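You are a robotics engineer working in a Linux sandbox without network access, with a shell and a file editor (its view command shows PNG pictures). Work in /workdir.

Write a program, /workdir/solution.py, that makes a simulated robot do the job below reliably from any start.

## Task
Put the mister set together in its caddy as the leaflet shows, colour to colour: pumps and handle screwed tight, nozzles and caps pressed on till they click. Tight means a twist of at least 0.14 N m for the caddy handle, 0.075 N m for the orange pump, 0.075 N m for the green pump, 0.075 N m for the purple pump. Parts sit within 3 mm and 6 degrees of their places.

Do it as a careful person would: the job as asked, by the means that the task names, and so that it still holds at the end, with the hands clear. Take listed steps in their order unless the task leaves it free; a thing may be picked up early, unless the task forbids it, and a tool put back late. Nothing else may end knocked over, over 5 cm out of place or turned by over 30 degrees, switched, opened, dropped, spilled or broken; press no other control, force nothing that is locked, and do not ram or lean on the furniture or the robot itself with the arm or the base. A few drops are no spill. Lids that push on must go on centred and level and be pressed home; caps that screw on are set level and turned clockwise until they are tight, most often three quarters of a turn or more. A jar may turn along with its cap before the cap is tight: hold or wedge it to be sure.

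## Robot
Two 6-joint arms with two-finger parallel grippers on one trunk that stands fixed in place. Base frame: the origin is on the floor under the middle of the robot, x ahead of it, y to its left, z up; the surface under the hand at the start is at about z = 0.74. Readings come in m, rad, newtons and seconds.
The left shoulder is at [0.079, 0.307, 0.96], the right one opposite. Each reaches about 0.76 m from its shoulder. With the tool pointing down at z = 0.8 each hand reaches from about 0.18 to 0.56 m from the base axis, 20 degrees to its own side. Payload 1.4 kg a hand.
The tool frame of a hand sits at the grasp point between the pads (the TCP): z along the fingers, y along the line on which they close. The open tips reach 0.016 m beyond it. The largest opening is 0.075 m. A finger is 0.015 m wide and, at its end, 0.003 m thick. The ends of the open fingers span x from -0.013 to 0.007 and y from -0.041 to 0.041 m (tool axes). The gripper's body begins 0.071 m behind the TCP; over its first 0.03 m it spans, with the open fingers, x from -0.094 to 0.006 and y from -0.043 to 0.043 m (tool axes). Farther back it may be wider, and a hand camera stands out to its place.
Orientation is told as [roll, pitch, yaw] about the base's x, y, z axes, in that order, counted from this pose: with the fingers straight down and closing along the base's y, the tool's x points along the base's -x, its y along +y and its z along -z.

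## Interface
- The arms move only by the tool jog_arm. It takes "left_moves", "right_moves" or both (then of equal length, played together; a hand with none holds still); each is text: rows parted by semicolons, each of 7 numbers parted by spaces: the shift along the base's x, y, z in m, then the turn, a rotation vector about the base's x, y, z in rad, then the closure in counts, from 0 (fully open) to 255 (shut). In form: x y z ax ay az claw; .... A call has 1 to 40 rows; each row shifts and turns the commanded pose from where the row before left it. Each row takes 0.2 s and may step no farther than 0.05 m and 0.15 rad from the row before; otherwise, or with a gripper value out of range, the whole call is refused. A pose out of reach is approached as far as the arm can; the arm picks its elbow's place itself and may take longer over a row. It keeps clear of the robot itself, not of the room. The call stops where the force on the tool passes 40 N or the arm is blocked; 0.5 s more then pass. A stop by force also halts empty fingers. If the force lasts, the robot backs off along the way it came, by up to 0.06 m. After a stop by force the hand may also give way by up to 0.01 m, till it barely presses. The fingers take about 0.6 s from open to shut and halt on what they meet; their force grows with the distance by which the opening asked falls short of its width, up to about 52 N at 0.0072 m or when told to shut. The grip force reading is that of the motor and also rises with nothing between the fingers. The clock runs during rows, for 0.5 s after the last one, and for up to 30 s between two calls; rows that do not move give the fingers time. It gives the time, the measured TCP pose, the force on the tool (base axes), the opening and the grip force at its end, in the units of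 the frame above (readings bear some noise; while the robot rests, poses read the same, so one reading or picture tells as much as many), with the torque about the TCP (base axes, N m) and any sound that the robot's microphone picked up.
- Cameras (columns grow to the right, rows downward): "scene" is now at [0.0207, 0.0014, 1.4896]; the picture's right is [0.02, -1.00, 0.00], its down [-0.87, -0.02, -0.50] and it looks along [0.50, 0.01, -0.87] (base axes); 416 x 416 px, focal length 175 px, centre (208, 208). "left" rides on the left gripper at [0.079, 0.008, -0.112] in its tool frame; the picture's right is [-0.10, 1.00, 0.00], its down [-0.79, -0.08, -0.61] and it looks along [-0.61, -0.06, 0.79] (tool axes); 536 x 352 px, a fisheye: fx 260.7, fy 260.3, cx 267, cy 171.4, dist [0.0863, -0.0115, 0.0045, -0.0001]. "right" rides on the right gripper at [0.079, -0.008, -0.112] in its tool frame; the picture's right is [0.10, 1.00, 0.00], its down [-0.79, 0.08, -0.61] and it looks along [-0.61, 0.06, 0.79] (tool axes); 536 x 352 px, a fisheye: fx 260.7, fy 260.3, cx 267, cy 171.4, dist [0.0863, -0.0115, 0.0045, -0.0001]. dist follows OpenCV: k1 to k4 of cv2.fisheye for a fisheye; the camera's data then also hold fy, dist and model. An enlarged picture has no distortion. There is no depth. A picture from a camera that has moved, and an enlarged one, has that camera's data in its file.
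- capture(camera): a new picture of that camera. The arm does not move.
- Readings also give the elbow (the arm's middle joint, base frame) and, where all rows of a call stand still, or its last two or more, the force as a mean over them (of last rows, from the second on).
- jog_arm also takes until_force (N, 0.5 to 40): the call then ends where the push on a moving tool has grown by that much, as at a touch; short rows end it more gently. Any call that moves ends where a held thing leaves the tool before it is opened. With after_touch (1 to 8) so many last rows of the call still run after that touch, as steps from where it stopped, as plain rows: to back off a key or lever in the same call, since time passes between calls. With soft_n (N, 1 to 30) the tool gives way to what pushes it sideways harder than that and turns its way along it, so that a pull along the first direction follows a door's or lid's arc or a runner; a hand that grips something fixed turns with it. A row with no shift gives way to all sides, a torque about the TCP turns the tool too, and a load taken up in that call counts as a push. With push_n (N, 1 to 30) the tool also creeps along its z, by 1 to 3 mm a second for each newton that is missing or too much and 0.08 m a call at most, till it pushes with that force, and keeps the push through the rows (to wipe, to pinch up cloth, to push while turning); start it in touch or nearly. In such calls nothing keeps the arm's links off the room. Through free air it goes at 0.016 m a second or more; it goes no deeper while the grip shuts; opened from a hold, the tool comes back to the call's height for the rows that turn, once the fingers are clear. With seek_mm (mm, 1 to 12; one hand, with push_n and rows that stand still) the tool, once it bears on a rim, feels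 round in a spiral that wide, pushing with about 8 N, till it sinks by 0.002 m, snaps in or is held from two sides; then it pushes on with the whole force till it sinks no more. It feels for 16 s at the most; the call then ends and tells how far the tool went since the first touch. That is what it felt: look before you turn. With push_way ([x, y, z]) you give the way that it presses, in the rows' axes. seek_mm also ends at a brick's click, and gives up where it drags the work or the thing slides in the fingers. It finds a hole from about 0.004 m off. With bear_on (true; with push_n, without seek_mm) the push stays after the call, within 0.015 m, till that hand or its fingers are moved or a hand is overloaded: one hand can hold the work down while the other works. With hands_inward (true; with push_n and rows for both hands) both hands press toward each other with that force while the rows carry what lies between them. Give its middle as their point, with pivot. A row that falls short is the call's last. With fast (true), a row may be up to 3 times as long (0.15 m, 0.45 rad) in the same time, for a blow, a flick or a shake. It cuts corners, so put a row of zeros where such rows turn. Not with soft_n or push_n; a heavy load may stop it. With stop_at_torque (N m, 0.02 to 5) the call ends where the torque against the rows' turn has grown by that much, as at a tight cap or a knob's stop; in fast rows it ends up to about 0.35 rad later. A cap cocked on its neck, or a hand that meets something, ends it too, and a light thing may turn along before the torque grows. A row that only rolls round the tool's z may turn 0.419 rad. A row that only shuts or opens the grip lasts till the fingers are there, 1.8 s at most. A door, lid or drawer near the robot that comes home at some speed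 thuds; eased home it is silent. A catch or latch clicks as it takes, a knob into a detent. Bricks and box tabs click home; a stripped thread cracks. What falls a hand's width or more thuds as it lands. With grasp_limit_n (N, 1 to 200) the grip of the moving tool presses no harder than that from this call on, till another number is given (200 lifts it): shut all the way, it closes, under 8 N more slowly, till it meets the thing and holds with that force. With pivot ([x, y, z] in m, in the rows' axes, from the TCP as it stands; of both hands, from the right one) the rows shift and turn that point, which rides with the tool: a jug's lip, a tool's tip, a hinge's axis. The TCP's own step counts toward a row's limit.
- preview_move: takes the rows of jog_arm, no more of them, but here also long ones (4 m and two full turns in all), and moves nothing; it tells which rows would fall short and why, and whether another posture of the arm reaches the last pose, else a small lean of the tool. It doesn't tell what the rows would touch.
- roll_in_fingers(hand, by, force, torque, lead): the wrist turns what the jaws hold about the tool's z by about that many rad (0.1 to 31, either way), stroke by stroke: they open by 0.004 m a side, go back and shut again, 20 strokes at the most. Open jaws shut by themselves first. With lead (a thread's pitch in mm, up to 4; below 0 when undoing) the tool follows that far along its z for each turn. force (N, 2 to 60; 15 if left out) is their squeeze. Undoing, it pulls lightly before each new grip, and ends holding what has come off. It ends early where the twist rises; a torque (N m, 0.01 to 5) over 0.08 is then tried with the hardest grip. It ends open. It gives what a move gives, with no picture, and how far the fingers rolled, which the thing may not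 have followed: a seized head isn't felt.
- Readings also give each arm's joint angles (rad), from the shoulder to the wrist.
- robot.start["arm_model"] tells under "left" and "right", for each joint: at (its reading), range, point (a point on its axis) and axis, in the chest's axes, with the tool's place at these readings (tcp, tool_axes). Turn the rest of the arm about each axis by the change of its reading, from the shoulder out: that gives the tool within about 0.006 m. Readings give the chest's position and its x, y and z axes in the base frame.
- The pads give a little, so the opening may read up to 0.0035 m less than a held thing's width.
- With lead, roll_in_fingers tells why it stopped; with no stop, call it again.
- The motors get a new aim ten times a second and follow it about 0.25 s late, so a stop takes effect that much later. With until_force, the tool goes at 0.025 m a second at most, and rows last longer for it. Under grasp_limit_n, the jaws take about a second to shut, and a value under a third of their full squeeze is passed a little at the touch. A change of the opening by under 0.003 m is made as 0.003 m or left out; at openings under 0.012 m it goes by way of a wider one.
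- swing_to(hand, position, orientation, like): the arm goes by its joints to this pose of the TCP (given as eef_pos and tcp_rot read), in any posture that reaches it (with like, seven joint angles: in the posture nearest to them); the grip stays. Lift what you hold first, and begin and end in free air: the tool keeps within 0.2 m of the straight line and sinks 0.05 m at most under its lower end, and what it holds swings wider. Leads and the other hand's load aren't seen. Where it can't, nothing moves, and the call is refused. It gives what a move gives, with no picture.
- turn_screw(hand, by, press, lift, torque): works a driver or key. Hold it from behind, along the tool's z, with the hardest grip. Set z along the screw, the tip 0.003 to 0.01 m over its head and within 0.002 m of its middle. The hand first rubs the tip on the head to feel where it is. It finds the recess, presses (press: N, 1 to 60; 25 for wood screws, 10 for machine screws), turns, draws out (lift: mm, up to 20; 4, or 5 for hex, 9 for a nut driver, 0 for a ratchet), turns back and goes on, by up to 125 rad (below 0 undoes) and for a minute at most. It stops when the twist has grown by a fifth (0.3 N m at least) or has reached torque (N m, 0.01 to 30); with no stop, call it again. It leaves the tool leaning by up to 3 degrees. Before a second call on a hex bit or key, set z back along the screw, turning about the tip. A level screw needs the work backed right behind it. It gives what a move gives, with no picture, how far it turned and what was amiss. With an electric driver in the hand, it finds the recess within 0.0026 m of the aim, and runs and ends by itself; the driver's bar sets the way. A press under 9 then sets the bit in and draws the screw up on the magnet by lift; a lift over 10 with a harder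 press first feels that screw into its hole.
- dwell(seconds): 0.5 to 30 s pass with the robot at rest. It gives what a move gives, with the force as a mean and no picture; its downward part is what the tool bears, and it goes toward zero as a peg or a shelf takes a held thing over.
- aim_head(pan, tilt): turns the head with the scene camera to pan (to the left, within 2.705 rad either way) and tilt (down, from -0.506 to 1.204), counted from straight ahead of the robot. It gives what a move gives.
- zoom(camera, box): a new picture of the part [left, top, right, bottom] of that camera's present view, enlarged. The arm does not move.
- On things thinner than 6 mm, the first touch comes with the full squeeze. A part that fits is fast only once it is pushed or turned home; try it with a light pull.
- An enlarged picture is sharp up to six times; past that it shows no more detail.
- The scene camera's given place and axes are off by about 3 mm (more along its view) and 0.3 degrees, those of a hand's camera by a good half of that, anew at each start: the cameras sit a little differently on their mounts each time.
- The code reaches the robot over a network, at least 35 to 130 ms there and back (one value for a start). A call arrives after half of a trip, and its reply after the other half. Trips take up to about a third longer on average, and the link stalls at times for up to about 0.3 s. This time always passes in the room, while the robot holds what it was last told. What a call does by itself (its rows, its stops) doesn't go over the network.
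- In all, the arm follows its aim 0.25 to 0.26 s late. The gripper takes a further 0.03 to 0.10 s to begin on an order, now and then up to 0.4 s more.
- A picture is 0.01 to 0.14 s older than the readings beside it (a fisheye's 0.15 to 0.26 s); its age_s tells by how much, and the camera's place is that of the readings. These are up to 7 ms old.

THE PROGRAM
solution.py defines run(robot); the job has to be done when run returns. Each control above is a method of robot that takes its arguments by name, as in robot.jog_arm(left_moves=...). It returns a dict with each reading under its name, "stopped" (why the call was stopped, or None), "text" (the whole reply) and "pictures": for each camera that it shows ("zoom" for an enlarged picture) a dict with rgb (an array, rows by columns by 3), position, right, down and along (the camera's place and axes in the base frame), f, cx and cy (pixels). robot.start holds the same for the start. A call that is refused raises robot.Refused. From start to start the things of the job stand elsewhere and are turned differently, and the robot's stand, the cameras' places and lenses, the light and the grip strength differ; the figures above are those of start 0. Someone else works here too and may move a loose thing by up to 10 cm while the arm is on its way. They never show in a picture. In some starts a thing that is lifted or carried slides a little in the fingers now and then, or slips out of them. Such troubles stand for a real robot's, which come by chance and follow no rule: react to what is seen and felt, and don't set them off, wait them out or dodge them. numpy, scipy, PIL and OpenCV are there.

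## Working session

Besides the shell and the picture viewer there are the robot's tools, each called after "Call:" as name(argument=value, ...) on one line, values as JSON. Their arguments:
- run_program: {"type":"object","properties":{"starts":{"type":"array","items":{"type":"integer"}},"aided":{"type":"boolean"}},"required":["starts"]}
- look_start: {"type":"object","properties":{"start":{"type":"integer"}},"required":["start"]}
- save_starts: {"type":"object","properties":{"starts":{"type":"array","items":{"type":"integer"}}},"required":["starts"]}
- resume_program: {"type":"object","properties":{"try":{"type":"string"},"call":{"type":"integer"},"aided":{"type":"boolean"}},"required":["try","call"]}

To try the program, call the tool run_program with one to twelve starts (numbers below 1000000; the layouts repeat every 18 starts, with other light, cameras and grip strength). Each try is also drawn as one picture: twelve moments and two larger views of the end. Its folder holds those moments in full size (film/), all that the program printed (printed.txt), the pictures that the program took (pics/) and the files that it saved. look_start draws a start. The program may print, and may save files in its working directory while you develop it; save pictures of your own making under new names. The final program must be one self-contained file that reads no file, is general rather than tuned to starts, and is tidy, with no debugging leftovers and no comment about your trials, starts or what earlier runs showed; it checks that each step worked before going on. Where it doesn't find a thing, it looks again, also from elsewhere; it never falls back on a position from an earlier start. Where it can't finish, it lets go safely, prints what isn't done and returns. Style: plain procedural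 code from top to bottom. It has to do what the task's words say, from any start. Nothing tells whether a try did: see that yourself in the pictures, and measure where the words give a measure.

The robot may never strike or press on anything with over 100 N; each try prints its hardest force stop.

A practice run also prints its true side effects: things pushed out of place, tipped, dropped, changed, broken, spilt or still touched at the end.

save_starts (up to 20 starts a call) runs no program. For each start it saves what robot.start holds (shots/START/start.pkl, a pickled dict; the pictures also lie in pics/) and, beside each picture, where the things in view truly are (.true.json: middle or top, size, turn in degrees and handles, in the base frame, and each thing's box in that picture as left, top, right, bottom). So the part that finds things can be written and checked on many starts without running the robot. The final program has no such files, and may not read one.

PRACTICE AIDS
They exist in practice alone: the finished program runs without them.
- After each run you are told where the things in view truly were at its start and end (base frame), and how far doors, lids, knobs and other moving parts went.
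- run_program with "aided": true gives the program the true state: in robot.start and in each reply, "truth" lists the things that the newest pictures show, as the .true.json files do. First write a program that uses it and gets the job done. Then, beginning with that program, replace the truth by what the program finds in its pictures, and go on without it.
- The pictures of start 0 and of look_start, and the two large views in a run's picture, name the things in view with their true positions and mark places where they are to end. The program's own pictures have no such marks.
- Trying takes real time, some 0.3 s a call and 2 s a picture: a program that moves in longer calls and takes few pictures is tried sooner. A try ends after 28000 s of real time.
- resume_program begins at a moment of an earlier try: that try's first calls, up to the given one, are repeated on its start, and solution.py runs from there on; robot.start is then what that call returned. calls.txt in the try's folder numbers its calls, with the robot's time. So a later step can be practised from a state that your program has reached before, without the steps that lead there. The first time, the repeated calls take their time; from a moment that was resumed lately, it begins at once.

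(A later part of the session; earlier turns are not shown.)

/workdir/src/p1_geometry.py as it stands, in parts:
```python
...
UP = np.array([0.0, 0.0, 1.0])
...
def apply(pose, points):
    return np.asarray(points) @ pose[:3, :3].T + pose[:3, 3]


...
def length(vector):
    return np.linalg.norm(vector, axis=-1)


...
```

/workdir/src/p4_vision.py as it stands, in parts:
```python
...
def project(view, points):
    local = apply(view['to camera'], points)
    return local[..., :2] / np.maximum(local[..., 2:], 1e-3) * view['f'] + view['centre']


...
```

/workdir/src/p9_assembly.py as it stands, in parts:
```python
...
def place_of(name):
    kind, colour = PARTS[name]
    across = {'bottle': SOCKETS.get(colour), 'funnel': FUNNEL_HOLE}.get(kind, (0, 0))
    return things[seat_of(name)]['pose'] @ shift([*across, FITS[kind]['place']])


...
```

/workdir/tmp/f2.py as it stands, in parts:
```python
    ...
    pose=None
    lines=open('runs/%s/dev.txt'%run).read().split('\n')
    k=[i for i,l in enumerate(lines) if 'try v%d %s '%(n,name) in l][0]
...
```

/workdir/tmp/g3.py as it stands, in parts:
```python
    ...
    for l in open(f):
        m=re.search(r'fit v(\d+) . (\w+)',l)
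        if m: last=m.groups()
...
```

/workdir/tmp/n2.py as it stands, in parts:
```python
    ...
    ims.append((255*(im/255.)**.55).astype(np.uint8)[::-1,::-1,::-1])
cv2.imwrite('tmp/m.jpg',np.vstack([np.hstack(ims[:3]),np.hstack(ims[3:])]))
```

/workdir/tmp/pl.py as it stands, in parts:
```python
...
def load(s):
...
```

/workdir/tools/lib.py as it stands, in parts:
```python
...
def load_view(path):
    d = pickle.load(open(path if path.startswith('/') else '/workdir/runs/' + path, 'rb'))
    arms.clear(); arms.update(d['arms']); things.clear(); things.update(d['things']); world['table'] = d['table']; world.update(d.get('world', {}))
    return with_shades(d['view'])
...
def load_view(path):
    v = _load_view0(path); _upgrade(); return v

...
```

```bash
cd /workdir && cat src/p3_shapes.py | sed -n 1,145p
```

```text
# ---------------------------------------------------------------- shapes

# Round parts, in mm: the profile as (height, radius), the rims that show as lines, the heights of the coloured
# stretch, and the tilts (degrees) at which the part can rest on the table, the usual one first.
SHAPES = {
    'bottle': dict(profile=[(0, 16.3), (1.7, 17.8), (63.5, 17.8), (68.4, 16.2), (72, 12), (72, 8.6), (81, 8.6), (83.7, 7.6)],
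                   rims=[(83.7, 6.5)], coloured=(2, 68), tilts=(0, 90)),
    'cap': dict(profile=[(0, 13.45), (25.35, 13.45), (27.85, 12.55)], rims=[(0, 10.5)], coloured=(0, 28), tilts=(0, 90, 180)),
    'nozzle': dict(profile=[(0, 6.93), (12.85, 6.93), (13.45, 6.75)], rims=[], coloured=(0, 14), tilts=(0, 90, 180)),
    'pump': dict(profile=[(1, 1.5), (35.6, 1.5), (42.8, 3.9), (56, 3.9), (56, 13.45), (69.4, 13.45), (71, 13),
                          (71, 10.2), (78.4, 10.2), (78.4, 1.75), (86.9, 1.75)], rims=[], coloured=(56, 71), tilts=(90,)),
    'funnel': dict(profile=[(0, 3), (2, 4), (10.3, 4), (30.9, 18), (41, 18)], rims=[(41, 17)], coloured=(20, 41), tilts=(64, 180, 0)),
    'handle': dict(profile=[(0, 3), (2.3, 3), (2.3, 13), (3.3, 13), (10.2, 8.55), (15.3, 8.55), (15.3, 3.95), (119.2, 3.95),
                            (119.2, 8.6), (124.8, 14), (141.6, 14), (143.8, 12.8)], rims=[], coloured=(122.5, 143.5),
                   tilts=(0, 89.5, 180)),
}
for _shape in SHAPES.values():
    _shape.update(profile=np.array(_shape['profile']) * MM, rims=np.array(_shape['rims']).reshape(-1, 2) * MM,
                  coloured=np.array(_shape['coloured']) * MM, tilts=np.radians(_shape['tilts']))
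    _shape['height'], _shape['radius'] = _shape['profile'].max(0)
# The radius within which a part is white, so that it is lost against the table in an overexposed picture.
PALE = {'pump': 11 * MM}
# The radius of the opening in the foot of those parts whose outline does not tell one end from the other.
MOUTHS = {'nozzle': 2.9 * MM, 'cap': 10.5 * MM}

# Other things are sets of boxes, each with its middle and its half size.
BLOCKS = {kind: np.array(boxes).reshape(-1, 2, 3) * MM for kind, boxes in {
    'caddy': [(0, 0, 13, 76, 76, 13), (0, 0, 33, 3, 3, 7.5)],
    'rack': [(0, 0, 4, 40, 115, 4), (0, 0, 66, 23, 115, 4), (0, -109.5, 35, 23, 5.5, 27), (0, 109.5, 35, 23, 5.5, 27)],
    'leaflet': [(40, 0, 152, 40, 210, 152)]}.items()}
CADDY_HALF, CADDY_TOP = 76 * MM, 26 * MM
SOCKETS = {'orange': (39 * MM, 39 * MM), 'green': (39 * MM, -39 * MM), 'purple': (-39 * MM, -39 * MM)}
FUNNEL_HOLE = (-39 * MM, 39 * MM)
RING_RADIUS, RING_TOP, HOLE_RADIUS = 25.4 * MM, CADDY_TOP + 0.6 * MM, 4.9 * MM
DISC_RADIUS, DISC_TOP = 14 * MM, CADDY_TOP + 2.4 * MM
RACK_PLATE, RACK_TOP, RACK_HOLES, FUNNEL_IN_RACK = 8 * MM, 70 * MM, np.array([-78, -26, 26, 78]) * MM, 53 * MM
LEAFLET_LEAN = 0.5
LEAFLET_COLUMNS, LEAFLET_ROWS = np.array([-201, -67, 67, 201]) * MM, np.array([0, 96, 185, 273]) * MM
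CORNERS = np.array(list(itertools.product((-1, 1), repeat=3)))

FINGER_TIP = 16 * MM
# A finger's section at heights above the grasp point: its back and front along the tool's x, and its thickness.
FINGER = np.array([(-16, -12, 4, 3), (0, -26, 5, 5), (12, -38, 5, 7), (48, -85, 6, 20), (66, -90, 6, 26)]) * MM


def new_thing(kind, pose, colour=None, boxes=None):
    """A loose thing, with the middle and the radius of a ball that holds it."""
    boxes = BLOCKS.get(kind, boxes)
    if boxes is None:
        middle, extent = UP * SHAPES[kind]['height'] / 2, np.hypot(SHAPES[kind]['height'] / 2, SHAPES[kind]['radius'])
    else:
        low, high = (boxes[:, 0] - boxes[:, 1]).min(0), (boxes[:, 0] + boxes[:, 1]).max(0)
        middle, extent = (low + high) / 2, length(high - low) / 2
    return dict(kind=kind, pose=pose, colour=colour, boxes=boxes, middle=middle, extent=extent, state='loose')


def middle_of(thing):
    return apply(thing['pose'], thing['middle'])


def coloured_axis(kind, pose, count=1):
    """Points along the axis of a part's coloured stretch."""
    return apply(pose, np.outer(np.linspace(*SHAPES[kind]['coloured'], 2 * count + 1)[1::2], UP))


def others_than(*names):
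    return [thing for name, thing in things.items() if name not in names]


def distance_to(thing, points):
    """Roughly the distance from points to a thing; below zero inside it."""
    local = apply(inverse(thing['pose']), points)
    if thing['boxes'] is not None:
        out = np.abs(local[..., None, :] - thing['boxes'][:, 0]) - thing['boxes'][:, 1]
        return (length(np.maximum(out, 0)) + np.minimum(out.max(-1), 0)).min(-1)
    profile = SHAPES[thing['kind']]['profile']
    z, r = local[..., 2], length(local[..., :2])
    best = np.full(z.shape, np.inf)
    for (z0, r0), (z1, r1) in zip(profile, profile[1:]):
        if z1 > z0:
            across, along = r - np.interp(z, [z0, z1], [r0, r1]), np.maximum(z0 - z, z - z1)
            best = np.minimum(best, np.where(along > 0, np.hypot(np.maximum(across, 0), along), across))
    return best


def behind_fingers(eye, points, width):
    """Which points the fingers hide, or nearly hide, from an eye; all in the tool's frame."""
    heights = np.arange(-FINGER_TIP - MM, 66 * MM, 1.5 * MM)
    share = (-heights - eye[2]) / np.maximum(points[:, 2:] - eye[2], 1e-6)
    x, y = (eye[i] + share * (points[:, i:i + 1] - eye[i]) for i in (0, 1))
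    back, front, thick = (np.interp(heights, FINGER[:, 0], FINGER[:, i]) for i in (1, 2, 3))
    out = np.abs(y) - width / 2
    return ((share < 1) & (x > back - MM) & (x < front + MM) & (out > -0.8 * MM) & (out < thick + 2 * MM)).any(1)


def ring(centre, radius, spacing):
    """Points on a level circle, and its tangents."""
    angle = np.linspace(0, 2 * np.pi, max(12, int(2 * np.pi * radius / spacing)), endpoint=False)
    out = np.c_[np.cos(angle), np.sin(angle), 0 * angle]
    return centre + radius * out, np.cross(UP, out)


def stroke(a, b, spacing):
    """Points on a straight stretch, and its tangents."""
    count = max(1, int(length(b - a) / spacing))
    return a + (np.arange(count)[:, None] + 0.5) / count * (b - a), np.tile(unit(b - a), (count, 1))


def block_lines(kind, spacing):
    """The lines by which a block is known."""
    if kind == 'leaflet':
        lines = [stroke(np.array([0, y, 0.01]), np.array([0, y, LEAFLET_ROWS[-1]]), 3 * spacing) for y in LEAFLET_COLUMNS]
        return lines + [stroke(np.array([0, -0.2, z]), np.array([0, 0.2, z]), 3 * spacing) for z in LEAFLET_ROWS]
    if kind == 'rack':
        edges = [(a, b) for a, b in itertools.combinations(CORNERS, 2) if (a != b).sum() == 1 and max(a[2], b[2]) > 0]
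        lines = [stroke(middle + a * half, middle + b * half, 2 * spacing) for middle, half in BLOCKS[kind][:2] for a, b in edges]
        return lines + [ring([0, y, RACK_TOP], 5 * MM, spacing) for y in RACK_HOLES]
    side = np.array([[CADDY_HALF, -0.8 * CADDY_HALF, CADDY_TOP], [CADDY_HALF, 0.8 * CADDY_HALF, CADDY_TOP]])
    lines = [stroke(*apply(turn(UP * quarter * np.pi / 2), side), 2 * spacing) for quarter in range(4)]
    lines += [ring([*place, RING_TOP], RING_RADIUS, spacing) for place in SOCKETS.values()]
    return lines + [ring([*FUNNEL_HOLE, CADDY_TOP], HOLE_RADIUS, spacing), ring(UP * DISC_TOP, DISC_RADIUS, spacing)]


def outline(kind, eye, spacing):
    """Points and tangents of the lines that a thing shows to an eye, all in the thing's own frame."""
    if kind in BLOCKS:
        return [np.vstack(column) for column in zip(*block_lines(kind, spacing))]
    profile = SHAPES[kind]['profile']
    lines = [ring(UP * z, r, spacing) for z, r in SHAPES[kind]['rims']]
    closed = np.vstack([[0, 0], profile, [profile[-1, 0], 0]])
    for before, (z, r), after in zip(closed, closed[1:], closed[2:]):
        points, tangents = ring(UP * z, r, spacing)
        sight = eye - points
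        facing = [(sight * (np.cross(tangents, UP) * dz - UP * dr)).sum(1) > 0 for dz, dr in ((z, r) - before, after - (z, r))]
        keep = facing[0] != facing[1]
        lines.append((points[keep], tangents[keep]))
    for (z0, r0), (z1, r1) in zip(profile, profile[1:]):
        if z1 - z0 > 1.5 * MM:
            cosine = (r0 + (r1 - r0) / (z1 - z0) * (eye[2] - z0)) / max(length(eye[:2]), 1e-6)
            for side in (-1, 1) if abs(cosine) < 1 else ():
                out = level(heading(eye) + side * np.arccos(cosine))
                lines.append(stroke(out * r0 + UP * z0, out * r1 + UP * z1, spacing * (3 if z1 - z0 > 0.08 else 1)))
    return [np.vstack(column) for column in zip(*lines)]
```

```bash
cd /workdir && cat > tmp/n1.py <<'E'
import sys,re; sys.path.insert(0,'tools')
from lib import *
import glob
rows=[]
ims=[]
for run in sorted(glob.glob('runs/05[0-3]_*')):
    lines=open(run+'/dev.txt').read().split('\n')
    for i,l in enumerate(lines):
        m=re.search(r'DONE (\w+ nozzle) \(array\(\[(.*)\]\), (\d+),',l)
        if m and 'inspect' in lines[i-1]:
            v=int(re.search(r'fit v(\d+)',lines[i-2]).group(1))
            rows.append((run,v,m.group(1),int(m.group(3)),m.group(2).split(',')[-1],lines[i-1].split('off')[1]))
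print(len(rows))
pickle.dump(rows,open('tmp/nrows.pkl','wb'))
sel=sorted(rows,key=lambda r:-r[3])[:6]+[r for r in rows if r[3]==0][::9][:6]
for run,v,name,tilt,z,ins in sel:
    view=load_view('/workdir/%s/v/%03d.pkl'%(run,v))
    p=project(view,apply(place_of(name),UP*.004)); r=int(view['f']*.017/length(view['eye']-place_of(name)[:3,3]))
    M=np.array([[200/r,0,200-p[0]*200/r],[0,200/r,200-p[1]*200/r]])
    im=cv2.warpAffine(np.clip(view['rgb'][...,::-1]*1.5,0,255).astype(np.uint8),M,(400,400),flags=cv2.INTER_CUBIC)[::-1,::-1].copy()
    cv2.putText(im,'%s t%d z%s'%(run[-3:],tilt,z),(3,18),0,.6,(0,255,255),2); ims.append(im)
    print(run,v,name,tilt,z,ins, r)
cv2.imwrite('tmp/m.jpg',np.vstack([np.hstack(ims[i:i+4]) for i in (0,4,8)]))
E
OMP_NUM_THREADS=1 python3 tmp/n1.py
```

```text
95
runs/053_start187 137 purple nozzle 10  94.  [-0.    0.03  1.32] tilt 2.1 share 0.88 101
runs/050_start154 111 purple nozzle 5  93.  [-0.1   0.05  0.69] tilt 1.6 share 0.90 104
runs/050_start148 120 orange nozzle 2   93.  [0.07 0.03 0.48] tilt 0.6 share 0.80 104
runs/053_start180 130 purple nozzle 2   93.  [-0.    0.    0.63] tilt 1.4 share 0.88 103
runs/053_start189 100 green nozzle 2  93.  [0.02 0.27 0.64] tilt 1.3 share 1.00 99
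runs/050_start146 120 green nozzle 1  92.  [0.56 0.25 1.52] tilt 2.4 share 0.96 106
runs/050_start144 115 green nozzle 0   93.  [ 0.07 -0.17  0.41] tilt 1.1 share 0.95 100
runs/050_start147 123 orange nozzle 0   92.  [ 0.07  0.03 -0.04] tilt 2.8 share 0.85 99
runs/050_start153 99 green nozzle 0  92.  [ 0.27  0.04 -0.16] tilt 2.1 share 0.67 100
runs/052_start169 111 purple nozzle 0  92.  [0.03 0.05 0.45] tilt 0.7 share 0.99 103
runs/052_start172 126 green nozzle 0   92.  [-0.02  0.02  0.34] tilt 0.5 share 0.91 100
runs/052_start179 120 green nozzle 0   92.  [ 0.05 -0.17 -0.07] tilt 1.8 share 0.82 100
```

View /workdir/tmp/m.jpg

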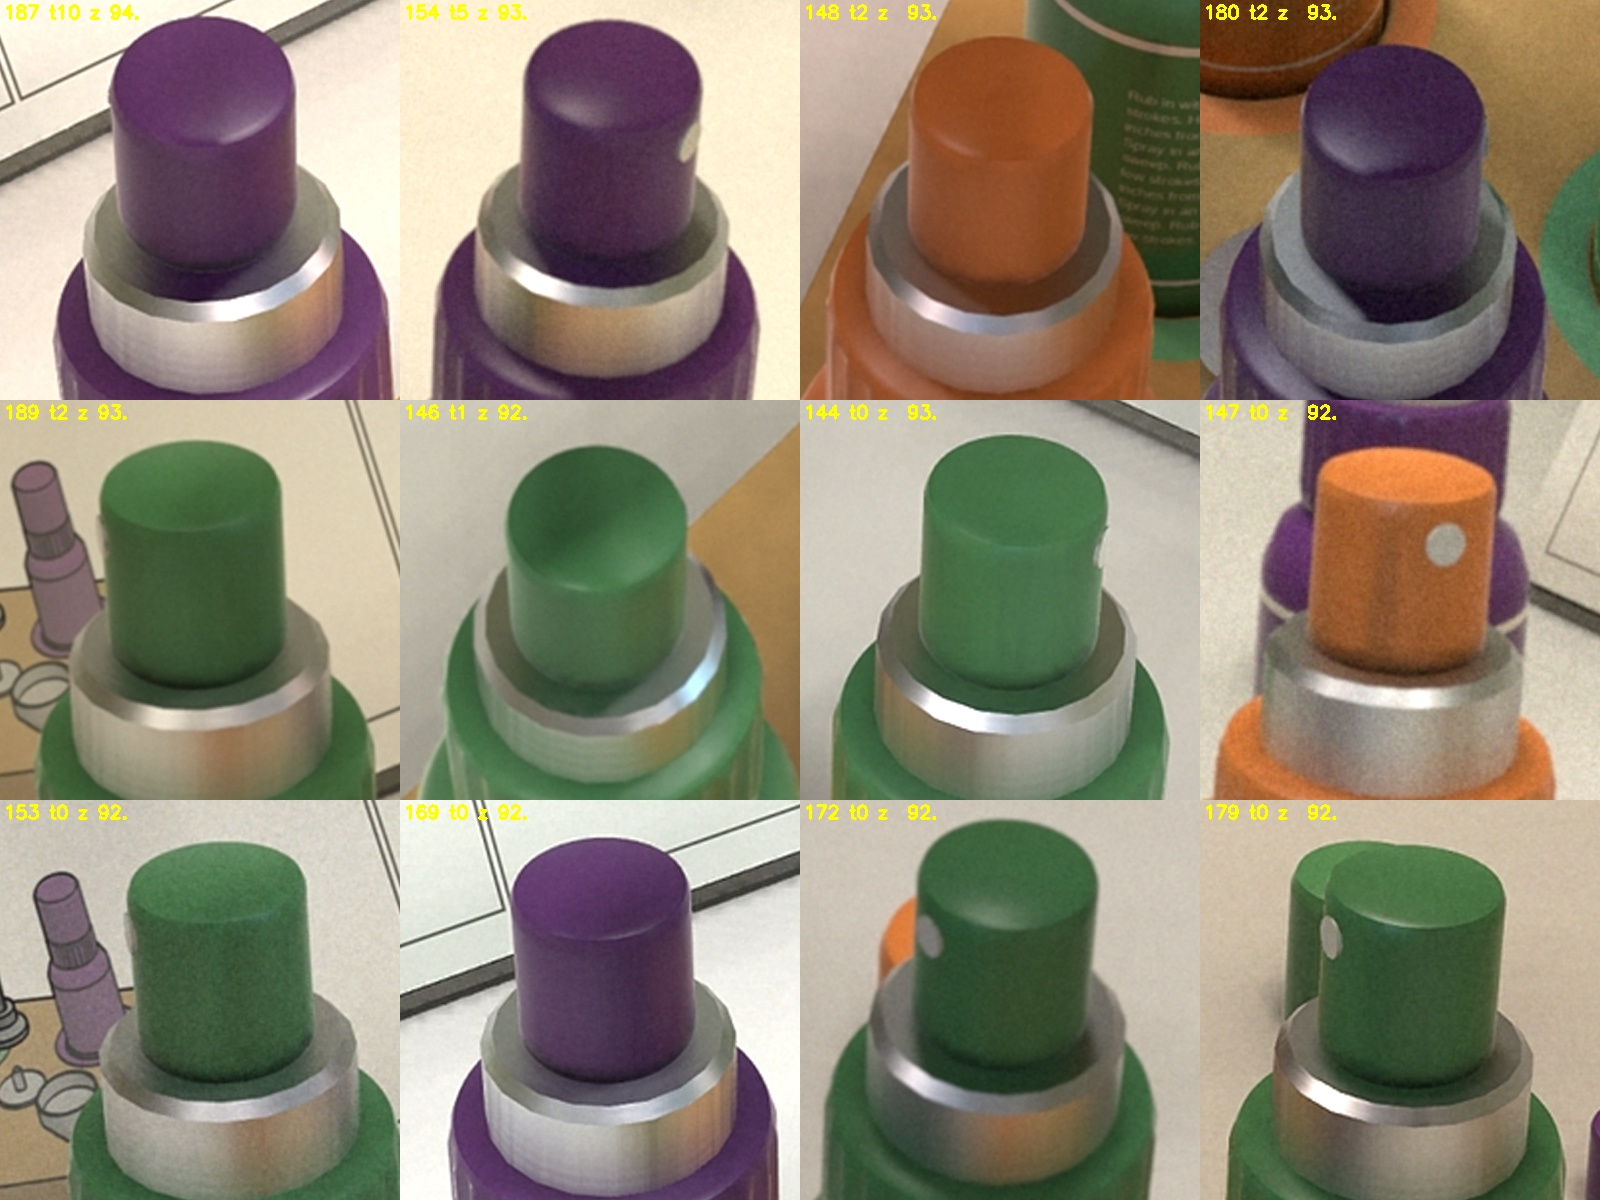

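```bash
cd /workdir && cat exp/e22.py; python3 - <<'E'
import pickle,re
rows=pickle.load(open('tmp/nrows.pkl','rb'))
out=[]
for run,v,name,tilt,z,ins in rows:
    off=[float(x) for x in re.search(r'\[(.*)\]',ins).group(1).split()]
    lines=open(run+'/dev.txt').read().split('\n')
    i=[k for k,l in enumerate(lines) if 'DONE '+name in l][-1]
    f=[int(re.search(r'press (\d+)',l).group(1)) for l in lines[i-12:i] if '   press ' in l]
    out.append((off[2],tilt,max(f) if f else None,run[-3:],name))
out.sort(reverse=True)
for o in out[:16]: print(o)
import collections
print(collections.Counter((o[2]) for o in out))
print([(o[2],o[1]) for o in out if o[2] and o[2]>=24])
E
```

```text
def experiment(robot):
    restore(robot, '037_start40/cp_handle_819.pkl')
    _DEV['max troubles'] = 3
    assemble()
    for hand in HANDS: park(hand)
(1.8, 0, 21, '172', 'orange nozzle')
(1.73, 0, 18, '155', 'orange nozzle')
(1.56, 0, 18, '176', 'green nozzle')
(1.52, 1, 18, '146', 'green nozzle')
(1.32, 10, 27, '187', 'purple nozzle')
(0.91, 0, 18, '154', 'orange nozzle')
(0.87, 1, 21, '182', 'orange nozzle')
(0.74, 1, 21, '188', 'purple nozzle')
(0.72, 1, 21, '146', 'orange nozzle')
(0.69, 5, 18, '154', 'purple nozzle')
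(0.64, 2, 18, '189', 'green nozzle')
(0.63, 2, 15, '180', 'purple nozzle')
(0.63, 1, 18, '155', 'purple nozzle')
(0.6, 0, 15, '187', 'orange nozzle')
(0.59, 0, 21, '151', 'orange nozzle')
(0.59, 0, 15, '150', 'purple nozzle')
Counter({18: 50, 15: 26, 21: 16, 27: 1, 12: 1, 24: 1})
[(27, 10), (24, 0)]
```

```bash
cd /workdir && cat src/p2_motion.py; grep -n "^def " src/p8_handling.py src/p6_planning.py
```

```text
# ---------------------------------------------------------------- readings and motion

STIFFNESS = np.array([80.0, 80.0, 80.0, 10.5, 10.0, 10.0])         # N m per rad of each joint's servo
FRICTION_BAND = np.array([3.5, 11.0, 9.5, 6.0, 5.0, 6.0]) / 1000   # rad by which a moving joint trails its command
PLAY = 0.003
FULL_OPENING = 0.075


def read_pose(reading, hand):
    pose = shift(reading[hand + '_eef_pos'])
    pose[:3, :3] = Rotation.from_euler('xyz', reading[hand + '_tcp_rot']).as_matrix()
    return pose @ FINGERS_DOWN


def take_reading(reading):
    """Keep a reply: the motor angles, sharpened by the tool's pose, and the side on which each joint's play lies."""
    world['reading'] = reading
    for hand, arm in arms.items():
        q = np.array(reading[hand + '_joint angles'])[JOINTS]
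        (pose, points, axes), seen = chain(arm, q), read_pose(reading, hand)
        weight = np.array([10.0, 10.0, 10.0, 2.0, 2.0, 2.0])
        gap = np.r_[seen[:3, 3] - pose[:3, 3], rotation_vector(seen @ inverse(pose))] * weight
        slope = jacobian(points, axes, pose[:3, 3]) * weight
        q = q + np.linalg.solve(slope @ slope.T + np.eye(6), slope @ gap)
        arm['slack'] = np.clip(arm['slack'] + (q - arm.get('q', q)) / PLAY, -1, 1)
        arm['q'] = q
        arm['width'] = reading[hand + '_gripper_width']
        if arm['load']:
            things[arm['load']]['pose'] = tool_now(hand) @ arm['hold']
            arm['lost'] |= 'left the tool' in reading['text']
            arm['snapped'] |= 'snap' in reading['text'] or 'click' in reading['text']
    return reading


def relax(hand):
    """Set the command to where the arm is, after a move that ended early."""
    arm = arms[hand]
    arm['aim'] = np.clip(arm['q'], arm['range'][:, 0] + 0.02, arm['range'][:, 1] - 0.02)
    pose = arm['command'] = chain(arm, arm['aim'])[0]
    angles = Rotation.from_matrix((pose @ FINGERS_DOWN)[:3, :3]).as_euler('xyz')
    take_reading(world['robot'].swing_to(hand=hand, position=pose[:3, 3].tolist(), orientation=angles.tolist(),
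                                         like=np.insert(arm['aim'], 2, 0.0).tolist()))


def send(hand, aims, **options):
    """Command a list of motor angles, a row for each, splitting steps that would be too long."""
    arm = arms[hand]
    points = [arm['aim']]
    for aim in np.clip(aims, arm['range'][:, 0] + 0.012, arm['range'][:, 1] - 0.012):
        ends = chain(arm, np.array([points[-1], aim]))[0]
        size = max(length(ends[1, :3, 3] - ends[0, :3, 3]) / 0.044, length(rotation_vector(ends[1] @ inverse(ends[0]))) / 0.135,
                   np.abs(aim - points[-1]).max() / 0.2)
        points.extend(np.linspace(points[-1], aim, int(size) + 2)[1:])
    rows = []
    for pose in chain(arm, np.array(points[1:]))[0]:
        # The robot rounds its rows, so each row makes up for what the last one left over.
        move = np.round(pose[:3, 3] - arm['command'][:3, 3], 4)
        spin = np.round(rotation_vector(pose @ inverse(arm['command'])), 4)
        arm['command'] = shift(move) @ about(arm['command'][:3, 3], turn(spin)) @ arm['command']
        rows.append('%.4f %.4f %.4f %.4f %.4f %.4f %d' % (*move, *spin, arm['claw']))
    for first in range(0, len(rows), 40):
        reading = take_reading(world['robot'].jog_arm(**{hand + '_moves': ';'.join(rows[first:first + 40])}, **options))
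        if reading['stopped'] or hand + ' hand out of reach' in reading['text']:
            relax(hand)
            raise Stopped('the %s arm stopped: %s' % (hand, reading['stopped'] or 'out of reach'), reading)
    arm['aim'] = np.array(points[-1])
    return reading


def follow(hand, path, pace=1.0, learn=True, extra=0.0):
    """Move smoothly through motor angles, leading each joint by its friction. Pace 1 is about 0.17 m a second."""
    arm = arms[hand]
    corners = np.vstack([arm['q'], path])
    fine = np.vstack([np.linspace(a, b, 8, endpoint=False) for a, b in zip(corners, corners[1:])] + [corners[-1]])
    poses = chain(arm, fine)[0]
    cost = np.maximum(length(np.diff(poses[:, :3, 3], axis=0)) / 0.036,
                      length(rotation_vector(poses[1:] @ inverse(poses[:-1]))) / 0.115) / pace
    run_length = np.r_[0, np.cumsum(cost + 1e-9)]
    count = int(np.ceil(run_length[-1]))
    speeds = np.ones(1) if count < 2 else np.r_[0.5, np.ones(count - 1), 0.5, 0.2]
    marks = np.cumsum(speeds) / speeds.sum() * run_length[-1]
    points = np.array([np.interp(marks, run_length, fine[:, j]) for j in range(6)]).T
    way = np.clip(np.diff(np.vstack([arm['q'], points]), axis=0) / (0.001 * speeds[:, None]), -1, 1)
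    before = arm['q']
    reading = send(hand, points + arm['band'] * way - arm['bias'] + extra)
    if learn:
        miss = np.clip(arm['q'] - points[-1], -0.02, 0.02) * (np.abs(arm['q'] - before) > 0.01) * (np.abs(way[-1]) == 1)
        arm['bias'] = arm['bias'] + 0.25 * miss
        arm['band'] = np.clip(arm['band'] - 0.1 * miss * way[-1], 0.4 * FRICTION_BAND, 2.5 * FRICTION_BAND)
    return reading


def line(hand, start, goal):
    """Motor angles along the straight line between two poses."""
    count = int(max(length(goal[:3, 3] - start[:3, 3]) / 0.012, length(rotation_vector(goal @ inverse(start))) / 0.08)) + 1
    return motor_angles(hand, np.array([between(start, goal, (k + 1) / count) for k in range(count)]))


def glide(hand, goal, pace=0.5, **options):
    """Move the tool along a straight line to a pose."""
    path, room = line(hand, tool_now(hand), goal)
    if room[-1] < -0.035:
        raise Trouble('a pose is out of reach of the %s arm' % hand)
    return follow(hand, path, pace, **options)


def rest(hand, rows=1, **options):
    return send(hand, [arms[hand]['aim']] * rows, **options)


def open_to(hand, width):
    arms[hand]['claw'] = int(np.clip(round(255 * (1 - width / FULL_OPENING)), 0, 255))
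    rest(hand, 2)


def shut_on(hand, span):
    """Whether the fingers stand as far apart as they would on something of this width."""
    return abs(arms[hand]['width'] + 1.5 * MM - span) < 4.5 * MM


def squeeze(hand, force, span=None):
    """Shut the fingers with a limited force. Tells whether they stop at the width that is expected."""
    arms[hand]['claw'] = 255
    rest(hand, 4, grasp_limit_n=force)
    if span and not shut_on(hand, span):
        say('   width %.1f' % (arms[hand]['width'] * 1000))
        rest(hand, 4)
        say('   width %.1f' % (arms[hand]['width'] * 1000))
    return not span or shut_on(hand, span)


def descent(hand, goal, drop):
    """Motor angles straight down to a pose, 3 mm apart."""
    heights = np.linspace(drop, 0, int(round(drop / (3 * MM))) + 1)
    return motor_angles(hand, np.array([shift(UP * height) @ goal for height in heights]))[0]


def lead_down(hand, goal):
    """By how much the command must lead the joints against their friction on the way down to a pose."""
    path = descent(hand, goal, 12 * MM)
    return FRICTION_BAND * np.clip((path[-1] - path[0]) / 0.004, -1, 1) * [0, 1, 1, 1, 0, 0]


def plunge(hand, goal, drop, lead):
    """Rise above a pose and come straight down to it without a halt, so that no joint sticks."""
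    path = descent(hand, goal, drop)
    return send(hand, [path[0] - lead, path[0] - lead, path[0] + lead / 2, *(path[1:] + lead)])


def bearing(hand, q, point, force):
    """By how much the command must lead the motor angles q for a point of the tool to bear down with a force."""
    torque = jacobian(*chain(arms[hand], q)[1:], apply(tool_at(hand, q), point))[:, :3] @ (-UP * force)
    return torque * (1 / STIFFNESS + arms[hand]['errors'][6:12])


def sink(hand, depth, point, force):
    """Go on straight down from where the command stands, then bear down with a force at a point of the tool."""
    arm = arms[hand]
    start = tool_now(hand)
    depths = np.linspace(0, depth, int(abs(depth) / (2.5 * MM)) + 2)
    path = motor_angles(hand, np.array([shift(-UP * d) @ start for d in depths]))[0]
    aims = arm['aim'] + path[1:] - path[0]
    load = bearing(hand, path[-1], point, force)
    return send(hand, [*aims, *np.linspace(aims[-1], aims[-1] + load, int(force / 3) + 2)[1:]])


src/p8_handling.py:20:def hold_for(kind, lean, out=PADS[2], height=None, roll=0.0):
src/p8_handling.py:28:def holds_for(kind, step, out=PADS[2], height=None, span=None, roll=0.0):
src/p8_handling.py:35:def squared(hold):
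src/p8_handling.py:40:def spins_of(pose, count):
src/p8_handling.py:46:def in_field(hand, points):
src/p8_handling.py:52:def sight_angle(hand, hold):
src/p8_handling.py:58:def shows_in(hand, kind, hold, width):
src/p8_handling.py:66:def strain_of(hand, tools, width, skip, rise=None, watched=(0, 0, 30 * MM)):
src/p8_handling.py:93:def around(name):
src/p8_handling.py:98:def grasps_of(name, thorough):
src/p8_handling.py:118:def best_spin(hand, name, hold, count=30):
src/p8_handling.py:131:def bare_spots(name):
src/p8_handling.py:143:def free_among(name, poses):
src/p8_handling.py:151:def resting_places(name):
src/p8_handling.py:160:def toppling_places(hand, name):
src/p8_handling.py:170:def may_be_tipped(name):
src/p8_handling.py:175:def on_edge(name, poses):
src/p8_handling.py:184:def resting_strain(hand, name, places, hold):
src/p8_handling.py:192:def stops_for(name):
src/p8_handling.py:208:def way_on(hand, name, hold, stops):
src/p8_handling.py:218:def headroom(name, pose):
src/p8_handling.py:224:def way_out(hand, tool, width, name, hold, height):
src/p8_handling.py:246:def can_come_out(name, option):
src/p8_handling.py:251:def plan_pick(name):
src/p8_handling.py:270:def plan_put(hand, name):
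src/p8_handling.py:287:def look_at(hand, name, reach):
src/p8_handling.py:291:def holder():
src/p8_handling.py:295:def still_held(hand):
src/p8_handling.py:299:def refit_load(hand, view):
src/p8_handling.py:326:def check_load(hand, view):
src/p8_handling.py:331:def make_sure_of(name):
src/p8_handling.py:337:def hover_at(name):
src/p8_handling.py:362:def grasp(name):
src/p8_handling.py:390:def pick(name):
src/p8_handling.py:397:def lift(hand, height):
src/p8_handling.py:403:def let_go(hand, state):
src/p8_handling.py:411:def back_off(hand):
src/p8_handling.py:421:def settled(kind, pose):
src/p8_handling.py:427:def put_down(hand, name, pose):
src/p8_handling.py:445:def move_aside(name):
src/p6_planning.py:8:def hand_balls(width):
src/p6_planning.py:24:def load_balls(kind, hold):
src/p6_planning.py:32:def clearance(hand, q, balls, skip=(), floor=0.0, reach_out=0.06):
src/p6_planning.py:60:def balls_now(hand):
src/p6_planning.py:66:def raised(hand, q):
src/p6_planning.py:76:def travel(hand, goal, margin=0.025, pace=1.0, anyway=False):
src/p6_planning.py:99:def park(hand):
src/p6_planning.py:107:def take_turn(hand):
src/p6_planning.py:111:def viewpoint(hand, point, yaw, tilt, distance, lean=0.0):
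src/p6_planning.py:118:def azimuth_from(hand, point):
src/p6_planning.py:122:def viewpoints(hand, point, distances, margin):
src/p6_planning.py:131:def look_from(hand, q, point, radius):
src/p6_planning.py:139:def sight_caddy(hand, count):
```

```bash
cd /workdir && sed -n 1,130p src/p8_handling.py
```

```text
# ---------------------------------------------------------------- choosing grasps

# For each kind: the height at which the pads take it, its width there and the squeeze (N).
GRIPS = {'bottle': (47 * MM, 36 * MM, 30), 'funnel': (37 * MM, 36 * MM, 20), 'pump': (66 * MM, 27 * MM, 30),
         'nozzle': (11 * MM, 14.4 * MM, 30), 'cap': (19 * MM, 27 * MM, 30), 'handle': (133 * MM, 27.6 * MM, 50)}
# Other heights, widths and rolls of the hand for a part that is hard to get at, to be put down in a better place.
SPARE_GRIPS = {'pump': [(10 * MM, 3 * MM, 0), (24 * MM, 3 * MM, 0)], 'handle': [(65 * MM, 8 * MM, 0)], 'bottle': [(20 * MM, 36 * MM, 0)],
               'funnel': [(33 * MM, 36 * MM, 0), (5 * MM, 8 * MM, 0)],
               **{kind: [(None, GRIPS[kind][1], roll) for roll in (-0.27, -0.14, 0.14, 0.27)] for kind in ('nozzle', 'cap')}}
# Ways to grasp: how much wider than the part the jaws open, how far out it sits in them, and what that way costs.
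GRASPS = ((20 * MM, 10 * MM, 0), (10 * MM, 10 * MM, 2), (10 * MM, 13 * MM, 4))
PADS = np.array([-4, 0, 10]) * MM
STAND_OFF = 50 * MM
# By how much (rad) a part may have swung in the fingers: if it was taken standing and has met nothing since, and else.
FIRM_SWING, LOOSE_SWING = 0.006, 0.025
SWINGS = (0, -0.07, 0.07, -0.14, 0.14, -0.25, 0.25, -0.45, 0.45, -0.8, 0.8, -1.2, 1.2)
TIPPING_COST, REGRASP_COST, AWKWARD, HOPELESS = 6, 10, 30, 300


def hold_for(kind, lean, out=PADS[2], height=None, roll=0.0):
    """A part's pose in the tool's frame, with its axis crossing the pads and the fingers leaning against it."""
    if height is None:
        upside_down = abs(lean) > 1.7 and kind in ('cap', 'nozzle')
        height = SHAPES[kind]['height'] - GRIPS[kind][0] if upside_down else GRIPS[kind][0]
    return shift([PADS[0], 0, out]) @ turn(UP * roll) @ inverse(tool_pose(UP * height, 0, lean))


def holds_for(kind, step, out=PADS[2], height=None, span=None, roll=0.0):
    """The holds, by their leans in steps of degrees, in which the hand meets a part with its pads alone."""
    balls = hand_balls((span or GRIPS[kind][1]) + 5 * MM + abs(roll) * 10 * MM)
    holds = {lean: hold_for(kind, np.radians(lean), out, height, roll) for lean in np.arange(-180, 180, step)}
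    return {lean: hold for lean, hold in holds.items() if (distance_to(new_thing(kind, hold), balls[:, :3]) > balls[:, 3]).all()}


def squared(hold):
    """The same hold on a round part, with the part's y axis turned as near to the tool's as it goes."""
    return hold @ turn(UP * np.arctan2(-hold[1, 0], hold[1, 1]))


def spins_of(pose, count):
    """Equal poses of a round part, evenly turned about its axis. If it lies, the first has its y axis level."""
    first = heading(pose[2, :2]) if is_lying(pose) else 0.0
    return np.array([pose @ turn(UP * (first + 2 * np.pi * k / count)) for k in range(count)])


def in_field(hand, points):
    """Which points in the tool's frame lie in the field of the hand's camera."""
    seen = apply(inverse(arms[hand]['mount']), points)
    return np.abs(np.arctan2(seen[..., 1], seen[..., 2])) < 0.6


def sight_angle(hand, hold):
    """How far from end on, in degrees, the hand's camera sees a held part."""
    angle = np.degrees(angle_between(arms[hand]['mount'][:3, 3] - hold[:3, 3], hold[:3, 2]))
    return min(angle, 180 - angle)


def shows_in(hand, kind, hold, width):
    """Whether the hand's camera sees enough of a part in a hold to measure it."""
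    if SHAPES[kind]['height'] > 50 * MM and sight_angle(hand, hold) < 15:
        return False
    points = apply(hold, np.vstack([ring(UP * z, SHAPES[kind]['radius'], 1)[0] for z in np.linspace(*SHAPES[kind]['coloured'], 3)]))
    return np.mean(in_field(hand, points) & ~behind_fingers(arms[hand]['mount'][:3, 3], points, width)) > 0.3


def strain_of(hand, tools, width, skip, rise=None, watched=(0, 0, 30 * MM)):
    """How awkward it is to come to each of these tool poses; infinite where it cannot be done.

    The tool comes along its fingers, or straight down from a rise. On the way its camera should see the watched point.
    """
    cost, balls = np.full(len(tools), np.inf), hand_balls(width)
    index = np.flatnonzero((tools[:, 2, 2] < -0.3) & (link_angles(arms[hand], tools)[1] > -0.1))
    index = index[(tools[index, 2, :3] @ balls[:, :3].T - balls[:, 3]).min(1) + tools[index, 2, 3] > world['table'] + 0.5 * MM]
    if len(index):
        ways = np.array([tools[index]] * 3)
        ways[..., :3, 3] += np.array([0, 0.4, 1])[:, None, None] * (-STAND_OFF * tools[index, :3, 2] if rise is None else UP * rise)
        q, room = motor_angles(hand, ways)
        usable = room.min(0) > 0.03
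        index, q, room, (near, far) = index[usable], q[:, usable], room.min(0)[usable], ways[1:, usable]
    if len(index):
        gap = clearance(hand, q.reshape(-1, 6), balls, skip, -10 * MM, 12 * MM).reshape(3, -1).min(0)
        sight = np.linspace(watched, arms[hand]['mount'][:3, 3], 16)[1:]
        sight = sight @ near[:, :3, :3].transpose(0, 2, 1) + near[:, None, :3, 3]
        blind = np.any([distance_to(thing, sight).min(1) < 2 * MM for thing in others_than(*skip)], axis=0)
        blind = blind + 3 * (not in_field(hand, watched))
        barred = sum(length(length((far - pose) * [0.06, 0.06, 0.06, 1])) < 0.03 for pose in arms[hand]['barred'])
        cost[index] = np.where(gap > 0.5 * MM, 3 * blind + 8 * barred + ((12 * MM - gap) / (4 * MM)) ** 2
                               + (np.maximum(0.2 - room, 0) / 0.08) ** 2 + (np.maximum(1.25 - q[..., 2].min(0), 0) / 0.2) ** 2
                               + (1 + tools[index, 2, 2]) / 0.17 + 8 * np.abs(tools[index, 2, 1]) + 0.3 * q[0, :, 5] ** 2, np.inf)
    return cost


def around(name):
    """The names of a part and of what it is fitted on, which do not count as being in the hand's way."""
    return [name] + [other for other in stack_under(name) if PARTS[other][0] != 'bottle' or PARTS[name][0] == 'pump']


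def grasps_of(name, thorough):
    """The ways to take a part, the easiest first."""
    thing = things[name]
    kind = thing['kind']
    spins = spins_of(thing['pose'], 72 if thorough else 30)
    grips = [(None, GRIPS[kind][1], 0)] + SPARE_GRIPS.get(kind, []) * (thorough and thing['state'] == 'loose')
    found = {}
    for (height, span, roll), (extra, out, price) in itertools.product(grips, GRASPS):
        holds = holds_for(kind, 2.5 if thorough else 10, out, height, span, roll)
        tools = spins @ inverse(np.array(list(holds.values())))[:, None]
        for hand in HANDS:
            costs = price + strain_of(hand, tools.reshape(-1, 4, 4), span + extra, around(name)).reshape(len(holds), -1)
            for lean, row, cost in zip(holds, tools, costs):
                key = (hand, height, roll, lean // 5)
                least = cost.min() + (6 * (not shows_in(hand, kind, holds[lean], span)) if np.isfinite(cost.min()) else 0)
                if least < found.get(key, {'cost': np.inf})['cost']:
                    found[key] = dict(cost=least, hand=hand, hold=holds[lean], tool=row[np.argmin(cost)], span=span, opening=span + extra)
    return sorted(found.values(), key=lambda grasp: grasp['cost'])


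def best_spin(hand, name, hold, count=30):
    """The easiest way to bring a part down on its seat in this hold: the cost, and the part's pose."""
    kind = things[name]['kind']
    askew = abs(apply(inverse(hold), PADS)[2] - GRIPS[kind][0]) > 20 * MM or abs(hold[1, 2]) > 0.12
    too_steep = kind in PUSH_GRIPS and not -0.2 < np.arctan2(-hold[0, 2], -hold[2, 2]) < 1
    if things[name].get('aside') or askew or too_steep or sight_angle(hand, hold) < 17:
        return np.inf, None
    poses = spins_of(place_of(name), count)
    cost = 1.5 * strain_of(hand, poses @ inverse(hold), GRIPS[kind][1] + 8 * MM, around(name), FITS[kind]['rise'],
                           apply(hold, lip_of(name)))
    return cost.min() + (max(35 - sight_angle(hand, hold), 0) / 5) ** 2, poses[np.argmin(cost)]
```

```bash
cd /workdir && sed -n 208,451p src/p8_handling.py
```

```text
def way_on(hand, name, hold, stops):
    """The easiest way on for a part in a hold: the cost, the part's next pose, and whether that is on its seat."""
    way = (*best_spin(hand, name, hold, 60), True)
    if stops:
        strain, poses = resting_strain(hand, name, stops[0], hold)
        k = np.argmin(strain + stops[1])
        way = min(way, (strain[k] + stops[1][k], poses[k], False), key=lambda option: option[0])
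    return way


def headroom(name, pose):
    """The least gap that a part keeps from other things as it rises from a pose."""
    points = load_balls(things[name]['kind'], pose)[:, :3] + np.arange(0.01, 0.08, 0.01)[:, None, None] * UP
    return min(distance_to(other, points).min() for other in others_than(*around(name)))


def way_out(hand, tool, width, name, hold, height):
    """The clearest way to raise a part by a height, or by as much as the arm can, if need be from under something.

    Gives the gap that the way keeps, and its motor angles.
    """
    balls = np.vstack([hand_balls(width), load_balls(things[name]['kind'], hold)])
    asides = [about(tool[:3, 3], turn(UP * yaw)) for yaw in (-0.4, 0.4, -0.8, 0.8)]
    asides += [shift(level(yaw) * out) for out in (0.025, 0.05, 0.075) for yaw in np.arange(0, 6.28, 0.524)]
    ways = [[shift(unit(UP - back * tool[:3, 2]) * height * share)] for share in (1, 0.6) for back in (0, 0.6, 3)]
    ways += [[shift(UP * 8 * MM), aside, shift(UP * height * share)] for aside in asides for share in (1, 0.3)]
    best = (-np.inf, None)
    for moves in ways:
        bonus = (1 - len(moves)) * 0.5 * MM
        if best[0] < 3 * MM + bonus:
            corners = list(itertools.accumulate(moves, lambda pose, move: move @ pose, initial=tool))
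            path, room = (np.concatenate(column) for column in zip(*(line(hand, a, b) for a, b in zip(corners, corners[1:]))))
            gap = min(clearance(hand, path, balls, around(name), -10 * MM)[1:].min(), 3 * MM,
                      headroom(name, corners[-1] @ hold) - 5 * MM)
            best = max(best, (gap + min(room.min(), 0) + bonus, path), key=lambda way: way[0])
    return best


def can_come_out(name, option):
    return (headroom(name, things[name]['pose']) > 0
            or way_out(option['hand'], option['tool'], option['span'], name, option['hold'], 40 * MM)[0] > -1 * MM)


def plan_pick(name):
    """The grasp with which a part gets to its seat most easily, if need be by way of resting places."""
    least, best, stops = HOPELESS, None, None
    for thorough in (False, True):
        grasps = grasps_of(name, thorough) if least > AWKWARD else []
        for detour in (False, True):
            for option in grasps:
                if option['cost'] + detour * (REGRASP_COST + 5) < least:
                    stops = stops or detour and stops_for(name)
                    cost = option['cost'] + way_on(option['hand'], name, option['hold'], detour and stops)[0]
                    if cost < least and can_come_out(name, option):
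                        least, best = cost, option
    if best is None:
        raise Cramped('neither hand can get the %s to its place' % name, place_of(name)[:3, 3] if grasps else middle_of(things[name]))
    say(' plan', name, best['hand'], 'lean %.0f' % np.degrees(np.arctan2(best['hold'][0, 2], -best['hold'][2, 2])), 'span %.0f roll %.2f' % (best['span'] * 1000, best['hold'][1, 2]),
        'open %.0f' % (best['opening'] * 1000), 'grasp %.1f total %.1f' % (best['cost'], least))
    return best


def plan_put(hand, name):
    """The pose to which to take a held part, and whether that is on its seat or at a resting place."""
    way = way_on(hand, name, arms[hand]['hold'], None)
    if way[0] > REGRASP_COST + 5:
        way = way_on(hand, name, arms[hand]['hold'], stops_for(name))
    places = [] if np.isfinite(way[0]) else toppling_places(hand, name)
    if places:
        way = way_on(hand, name, arms[hand]['hold'], (places, np.zeros(len(places))))
        world['fallen'].add(name)
    if not np.isfinite(way[0]):
        raise Trouble('the %s cannot be set down as it is held' % name)
    say(' put: cost %.1f' % way[0], 'seat' if way[2] else way[1][:3, 3] * 1000, way[1][:3, 2])
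    return way[1:]


# ---------------------------------------------------------------- picking and putting down

def look_at(hand, name, reach):
    return look(hand, middle_of(things[name]), things[name]['extent'] + reach)


def holder():
    return next((hand for hand in HANDS if arms[hand]['load']), None)


def still_held(hand):
    return not arms[hand]['lost'] and shut_on(hand, arms[hand]['span'])


def refit_load(hand, view):
    """Fit the held part's pose in the fingers to a picture, searching wider if it has slid or swung.

    Tells whether the picture bears that pose out.
    """
    arm = arms[hand]
    if not still_held(hand):
        raise Trouble('the %s has slipped out' % arm['load'])
    thing, tool, others = things[arm['load']], tool_now(hand), others_than(*around(arm['load']))
    if out_of_sight(view, thing, others) or not shows_in(hand, thing['kind'], arm['hold'], arm['width']):
        return True
    pieces, roll = [(thing['kind'], np.eye(4))], 0.015 + 0.7 * abs(arm['hold'][1, 2]) * (abs(arm['hold'][1, 2]) > 0.08)
    frame = shift(apply(tool, PADS)) @ swing(level(heading(tool[:, 1])), tool[:3, 1]) @ turn(UP * (heading(tool[:, 1]) - np.pi / 2))
    pose, share, _ = fit(view, pieces, thing['pose'], frame, [0.7 * MM, 1 * MM, 1.5 * MM, roll, arm['swing'], roll], 3 * MM, others)
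    needed = share + 0.13
    for angle, slide in itertools.product(SWINGS if share < 0.8 else (), (0, -10 * MM)):
        start = frame @ shift(UP * slide) @ turn([0, angle, 0]) @ inverse(frame) @ thing['pose']
        wide, wide_share, _ = fit(view, pieces, start, frame, [1.5 * MM, 1 * MM, 6 * MM, roll, 0.15, roll], 8 * MM, others)
        score = wide_share - 0.25 * angle_between(wide[:3, 2], thing['pose'][:3, 2])
        if score > needed and wide_share > 0.6 and colour_share(view, arm['load'], wide) > 0.4:
            pose, share, needed, arm['swing'] = wide, wide_share, score, LOOSE_SWING
    if share > 0.45:
        arm['hold'] = squared(inverse(tool) @ pose)
        thing['pose'] = tool @ arm['hold']
    return share > 0.45


def check_load(hand, view):
    if not refit_load(hand, view):
        raise Trouble('the %s is not in the hand as it should be' % arms[hand]['load'])


def make_sure_of(name):
    if not look_closely(name):
        world['fallen'].add(name)
        raise Trouble('the %s is not where it seemed to be' % name)


def hover_at(name):
    """Bring a hand in front of a part and look at the part again. Gives the grasp, or nothing if it will no longer do."""
    if is_lying(things[name]['pose']) and not things[name].get('seen closely'):
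        make_sure_of(name)
    thing = things[name]
    if (thing['kind'] in MOUTHS and name in world['fallen'] and thing['state'] == 'loose'
            and thing.get('way up', np.zeros(3)) @ thing['pose'][:3, 2] < 0.9):
        find_mouth(name)
    plan = plan_pick(name)
    hand, before = plan['hand'], thing['pose']
    take_turn(hand)
    open_to(hand, FULL_OPENING if plan['opening'] > 45 * MM else plan['opening'] + 15 * MM)
    travel(hand, motor_angles(hand, plan['tool'] @ shift(-UP * STAND_OFF))[0])
    open_to(hand, plan['opening'])
    if thing['state'] == 'started':
        inspect(hand, name, [height_over_place(name)])
    elif not refit_resting(look_at(hand, name, 25 * MM), name) and not thing.get('seen closely'):
        return make_sure_of(name)
    tool = moved_to(before, thing['pose']) @ inverse(before) @ plan['tool']
    near = length(six_of(inverse(plan['tool']) @ tool) * [1, 1, 1, 0.05, 0.05, 0.05]) < 15 * MM
    if near and np.isfinite(strain_of(hand, tool[None], plan['opening'] - 3 * MM, around(name))[0]):
        return dict(plan, tool=tool)
    return None


def grasp(name):
    """Take hold of a part. Gives the hand that holds it."""
    plan = hover_at(name) or hover_at(name) or hover_at(name)
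    if not plan:
        raise Trouble('the %s keeps moving' % name)
    hand, thing = plan['hand'], things[name]
    trim = np.zeros(3)
    for back, pace in ((25 * MM, 0.5), (0, 0.3), (0, 0.3)):
        goal = plan['tool'] @ shift(-UP * back)
        glide(hand, shift(trim) @ goal, pace)
        miss = (tool_now(hand) - goal)[:3, 3]
        say('   reach miss', miss * 1000)
        if length(miss) > 4.5 * MM:
            trim = np.clip(trim - 0.8 * miss, -10 * MM, 10 * MM)
        elif not back:
            break
    squeeze(hand, GRIPS[thing['kind']][2], plan['span'])
    hold = inverse(tool_now(hand)) @ thing['pose']
    off_centre = apply(hold, apply(inverse(plan['hold']), PADS) * UP)[1]
    standing = thing['state'] == 'loose' and thing['kind'] != 'funnel' and not is_lying(thing['pose'])
    arms[hand].update(load=name, hold=squared(shift([0, -off_centre, 0]) @ hold), span=plan['span'], lost=False, snapped=False,
                      swing=FIRM_SWING if standing else LOOSE_SWING, touch=tool_now(hand) if thing['state'] == 'started' else None)
    thing['state'] = 'held'
    if not still_held(hand):
        raise Trouble('the fingers have missed the %s' % name)
    return hand


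def pick(name):
    hand = grasp(name)
    lift(hand, 40 * MM)
    check_load(hand, look_at(hand, name, 5 * MM))
    return hand


def lift(hand, height):
    arm = arms[hand]
    follow(hand, way_out(hand, tool_now(hand), arm['width'], arm['load'], arm['hold'], height)[1], 0.4)
    rest(hand)


def let_go(hand, state):
    """Ease off whatever the hand presses with, and open it."""
    arm = arms[hand]
    follow(hand, [arm['q']], learn=False)
    things[arm['load']]['state'], arm['load'], arm['touch'] = state, None, None
    open_to(hand, arm['width'] + 10 * MM)


def back_off(hand):
    """Draw the open fingers back from a part, by the way that is clearest."""
    tool = tool_now(hand)
    paths = [line(hand, tool, shift(unit(up * UP - tool[:3, 2]) * 45 * MM) @ tool) for up in (1, 0, 10)]
    balls = balls_now(hand)
    gaps = [min(clearance(hand, path, balls, (), -10 * MM).min(), 2 * MM) + min(room.min(), 0) for path, room in paths]
    follow(hand, paths[np.argmax(gaps)][0], 0.5)
    rest(hand)


def settled(kind, pose):
    """The resting pose that is nearest to the pose in which a part is let go over the table."""
    tilt = min(SHAPES[kind]['tilts'], key=lambda tilt: abs(tilt - angle_between(pose[:3, 2], UP)))
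    return at_rest(kind, np.r_[coloured_axis(kind, pose)[0, :2], world['table']], heading(pose[:, 2]), tilt)


def put_down(hand, name, pose):
    """Set a held part down on the table; from a little higher if it does not show how it sits in the fingers."""
    arm = arms[hand]
    travel(hand, motor_angles(hand, shift(UP * STAND_OFF) @ pose @ inverse(arm['hold']))[0], pace=0.7)
    rest(hand)
    unseen = not refit_load(hand, look_at(hand, name, 5 * MM))
    tool = shift(UP * 12 * MM * unseen) @ moved_to(things[name]['pose'], pose) @ inverse(arm['hold'])
    lead = lead_down(hand, tool)
    plunge(hand, shift(UP * 10 * MM) @ tool, STAND_OFF - 10 * MM, lead)
    miss = tool_now(hand)[2, 3] - tool[2, 3] - 10 * MM
    plunge(hand, shift(-UP * (miss + 2 * MM)) @ tool, 21 * MM, lead)
    things[name].update({'out of sight': False, 'seen closely': True, 'aside': False})
    let_go(hand, 'loose')
    things[name]['pose'] = settled(things[name]['kind'], things[name]['pose'])
    back_off(hand)
    refit_resting(look_at(hand, name, 25 * MM), name)


def move_aside(name):
    """Put a part down where it is easy to get at and in nothing's way."""
    things[name].update(aside=True, moved=True)
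    hand = holder() or pick(name)
    put_down(hand, name, plan_put(hand, name)[0])
```

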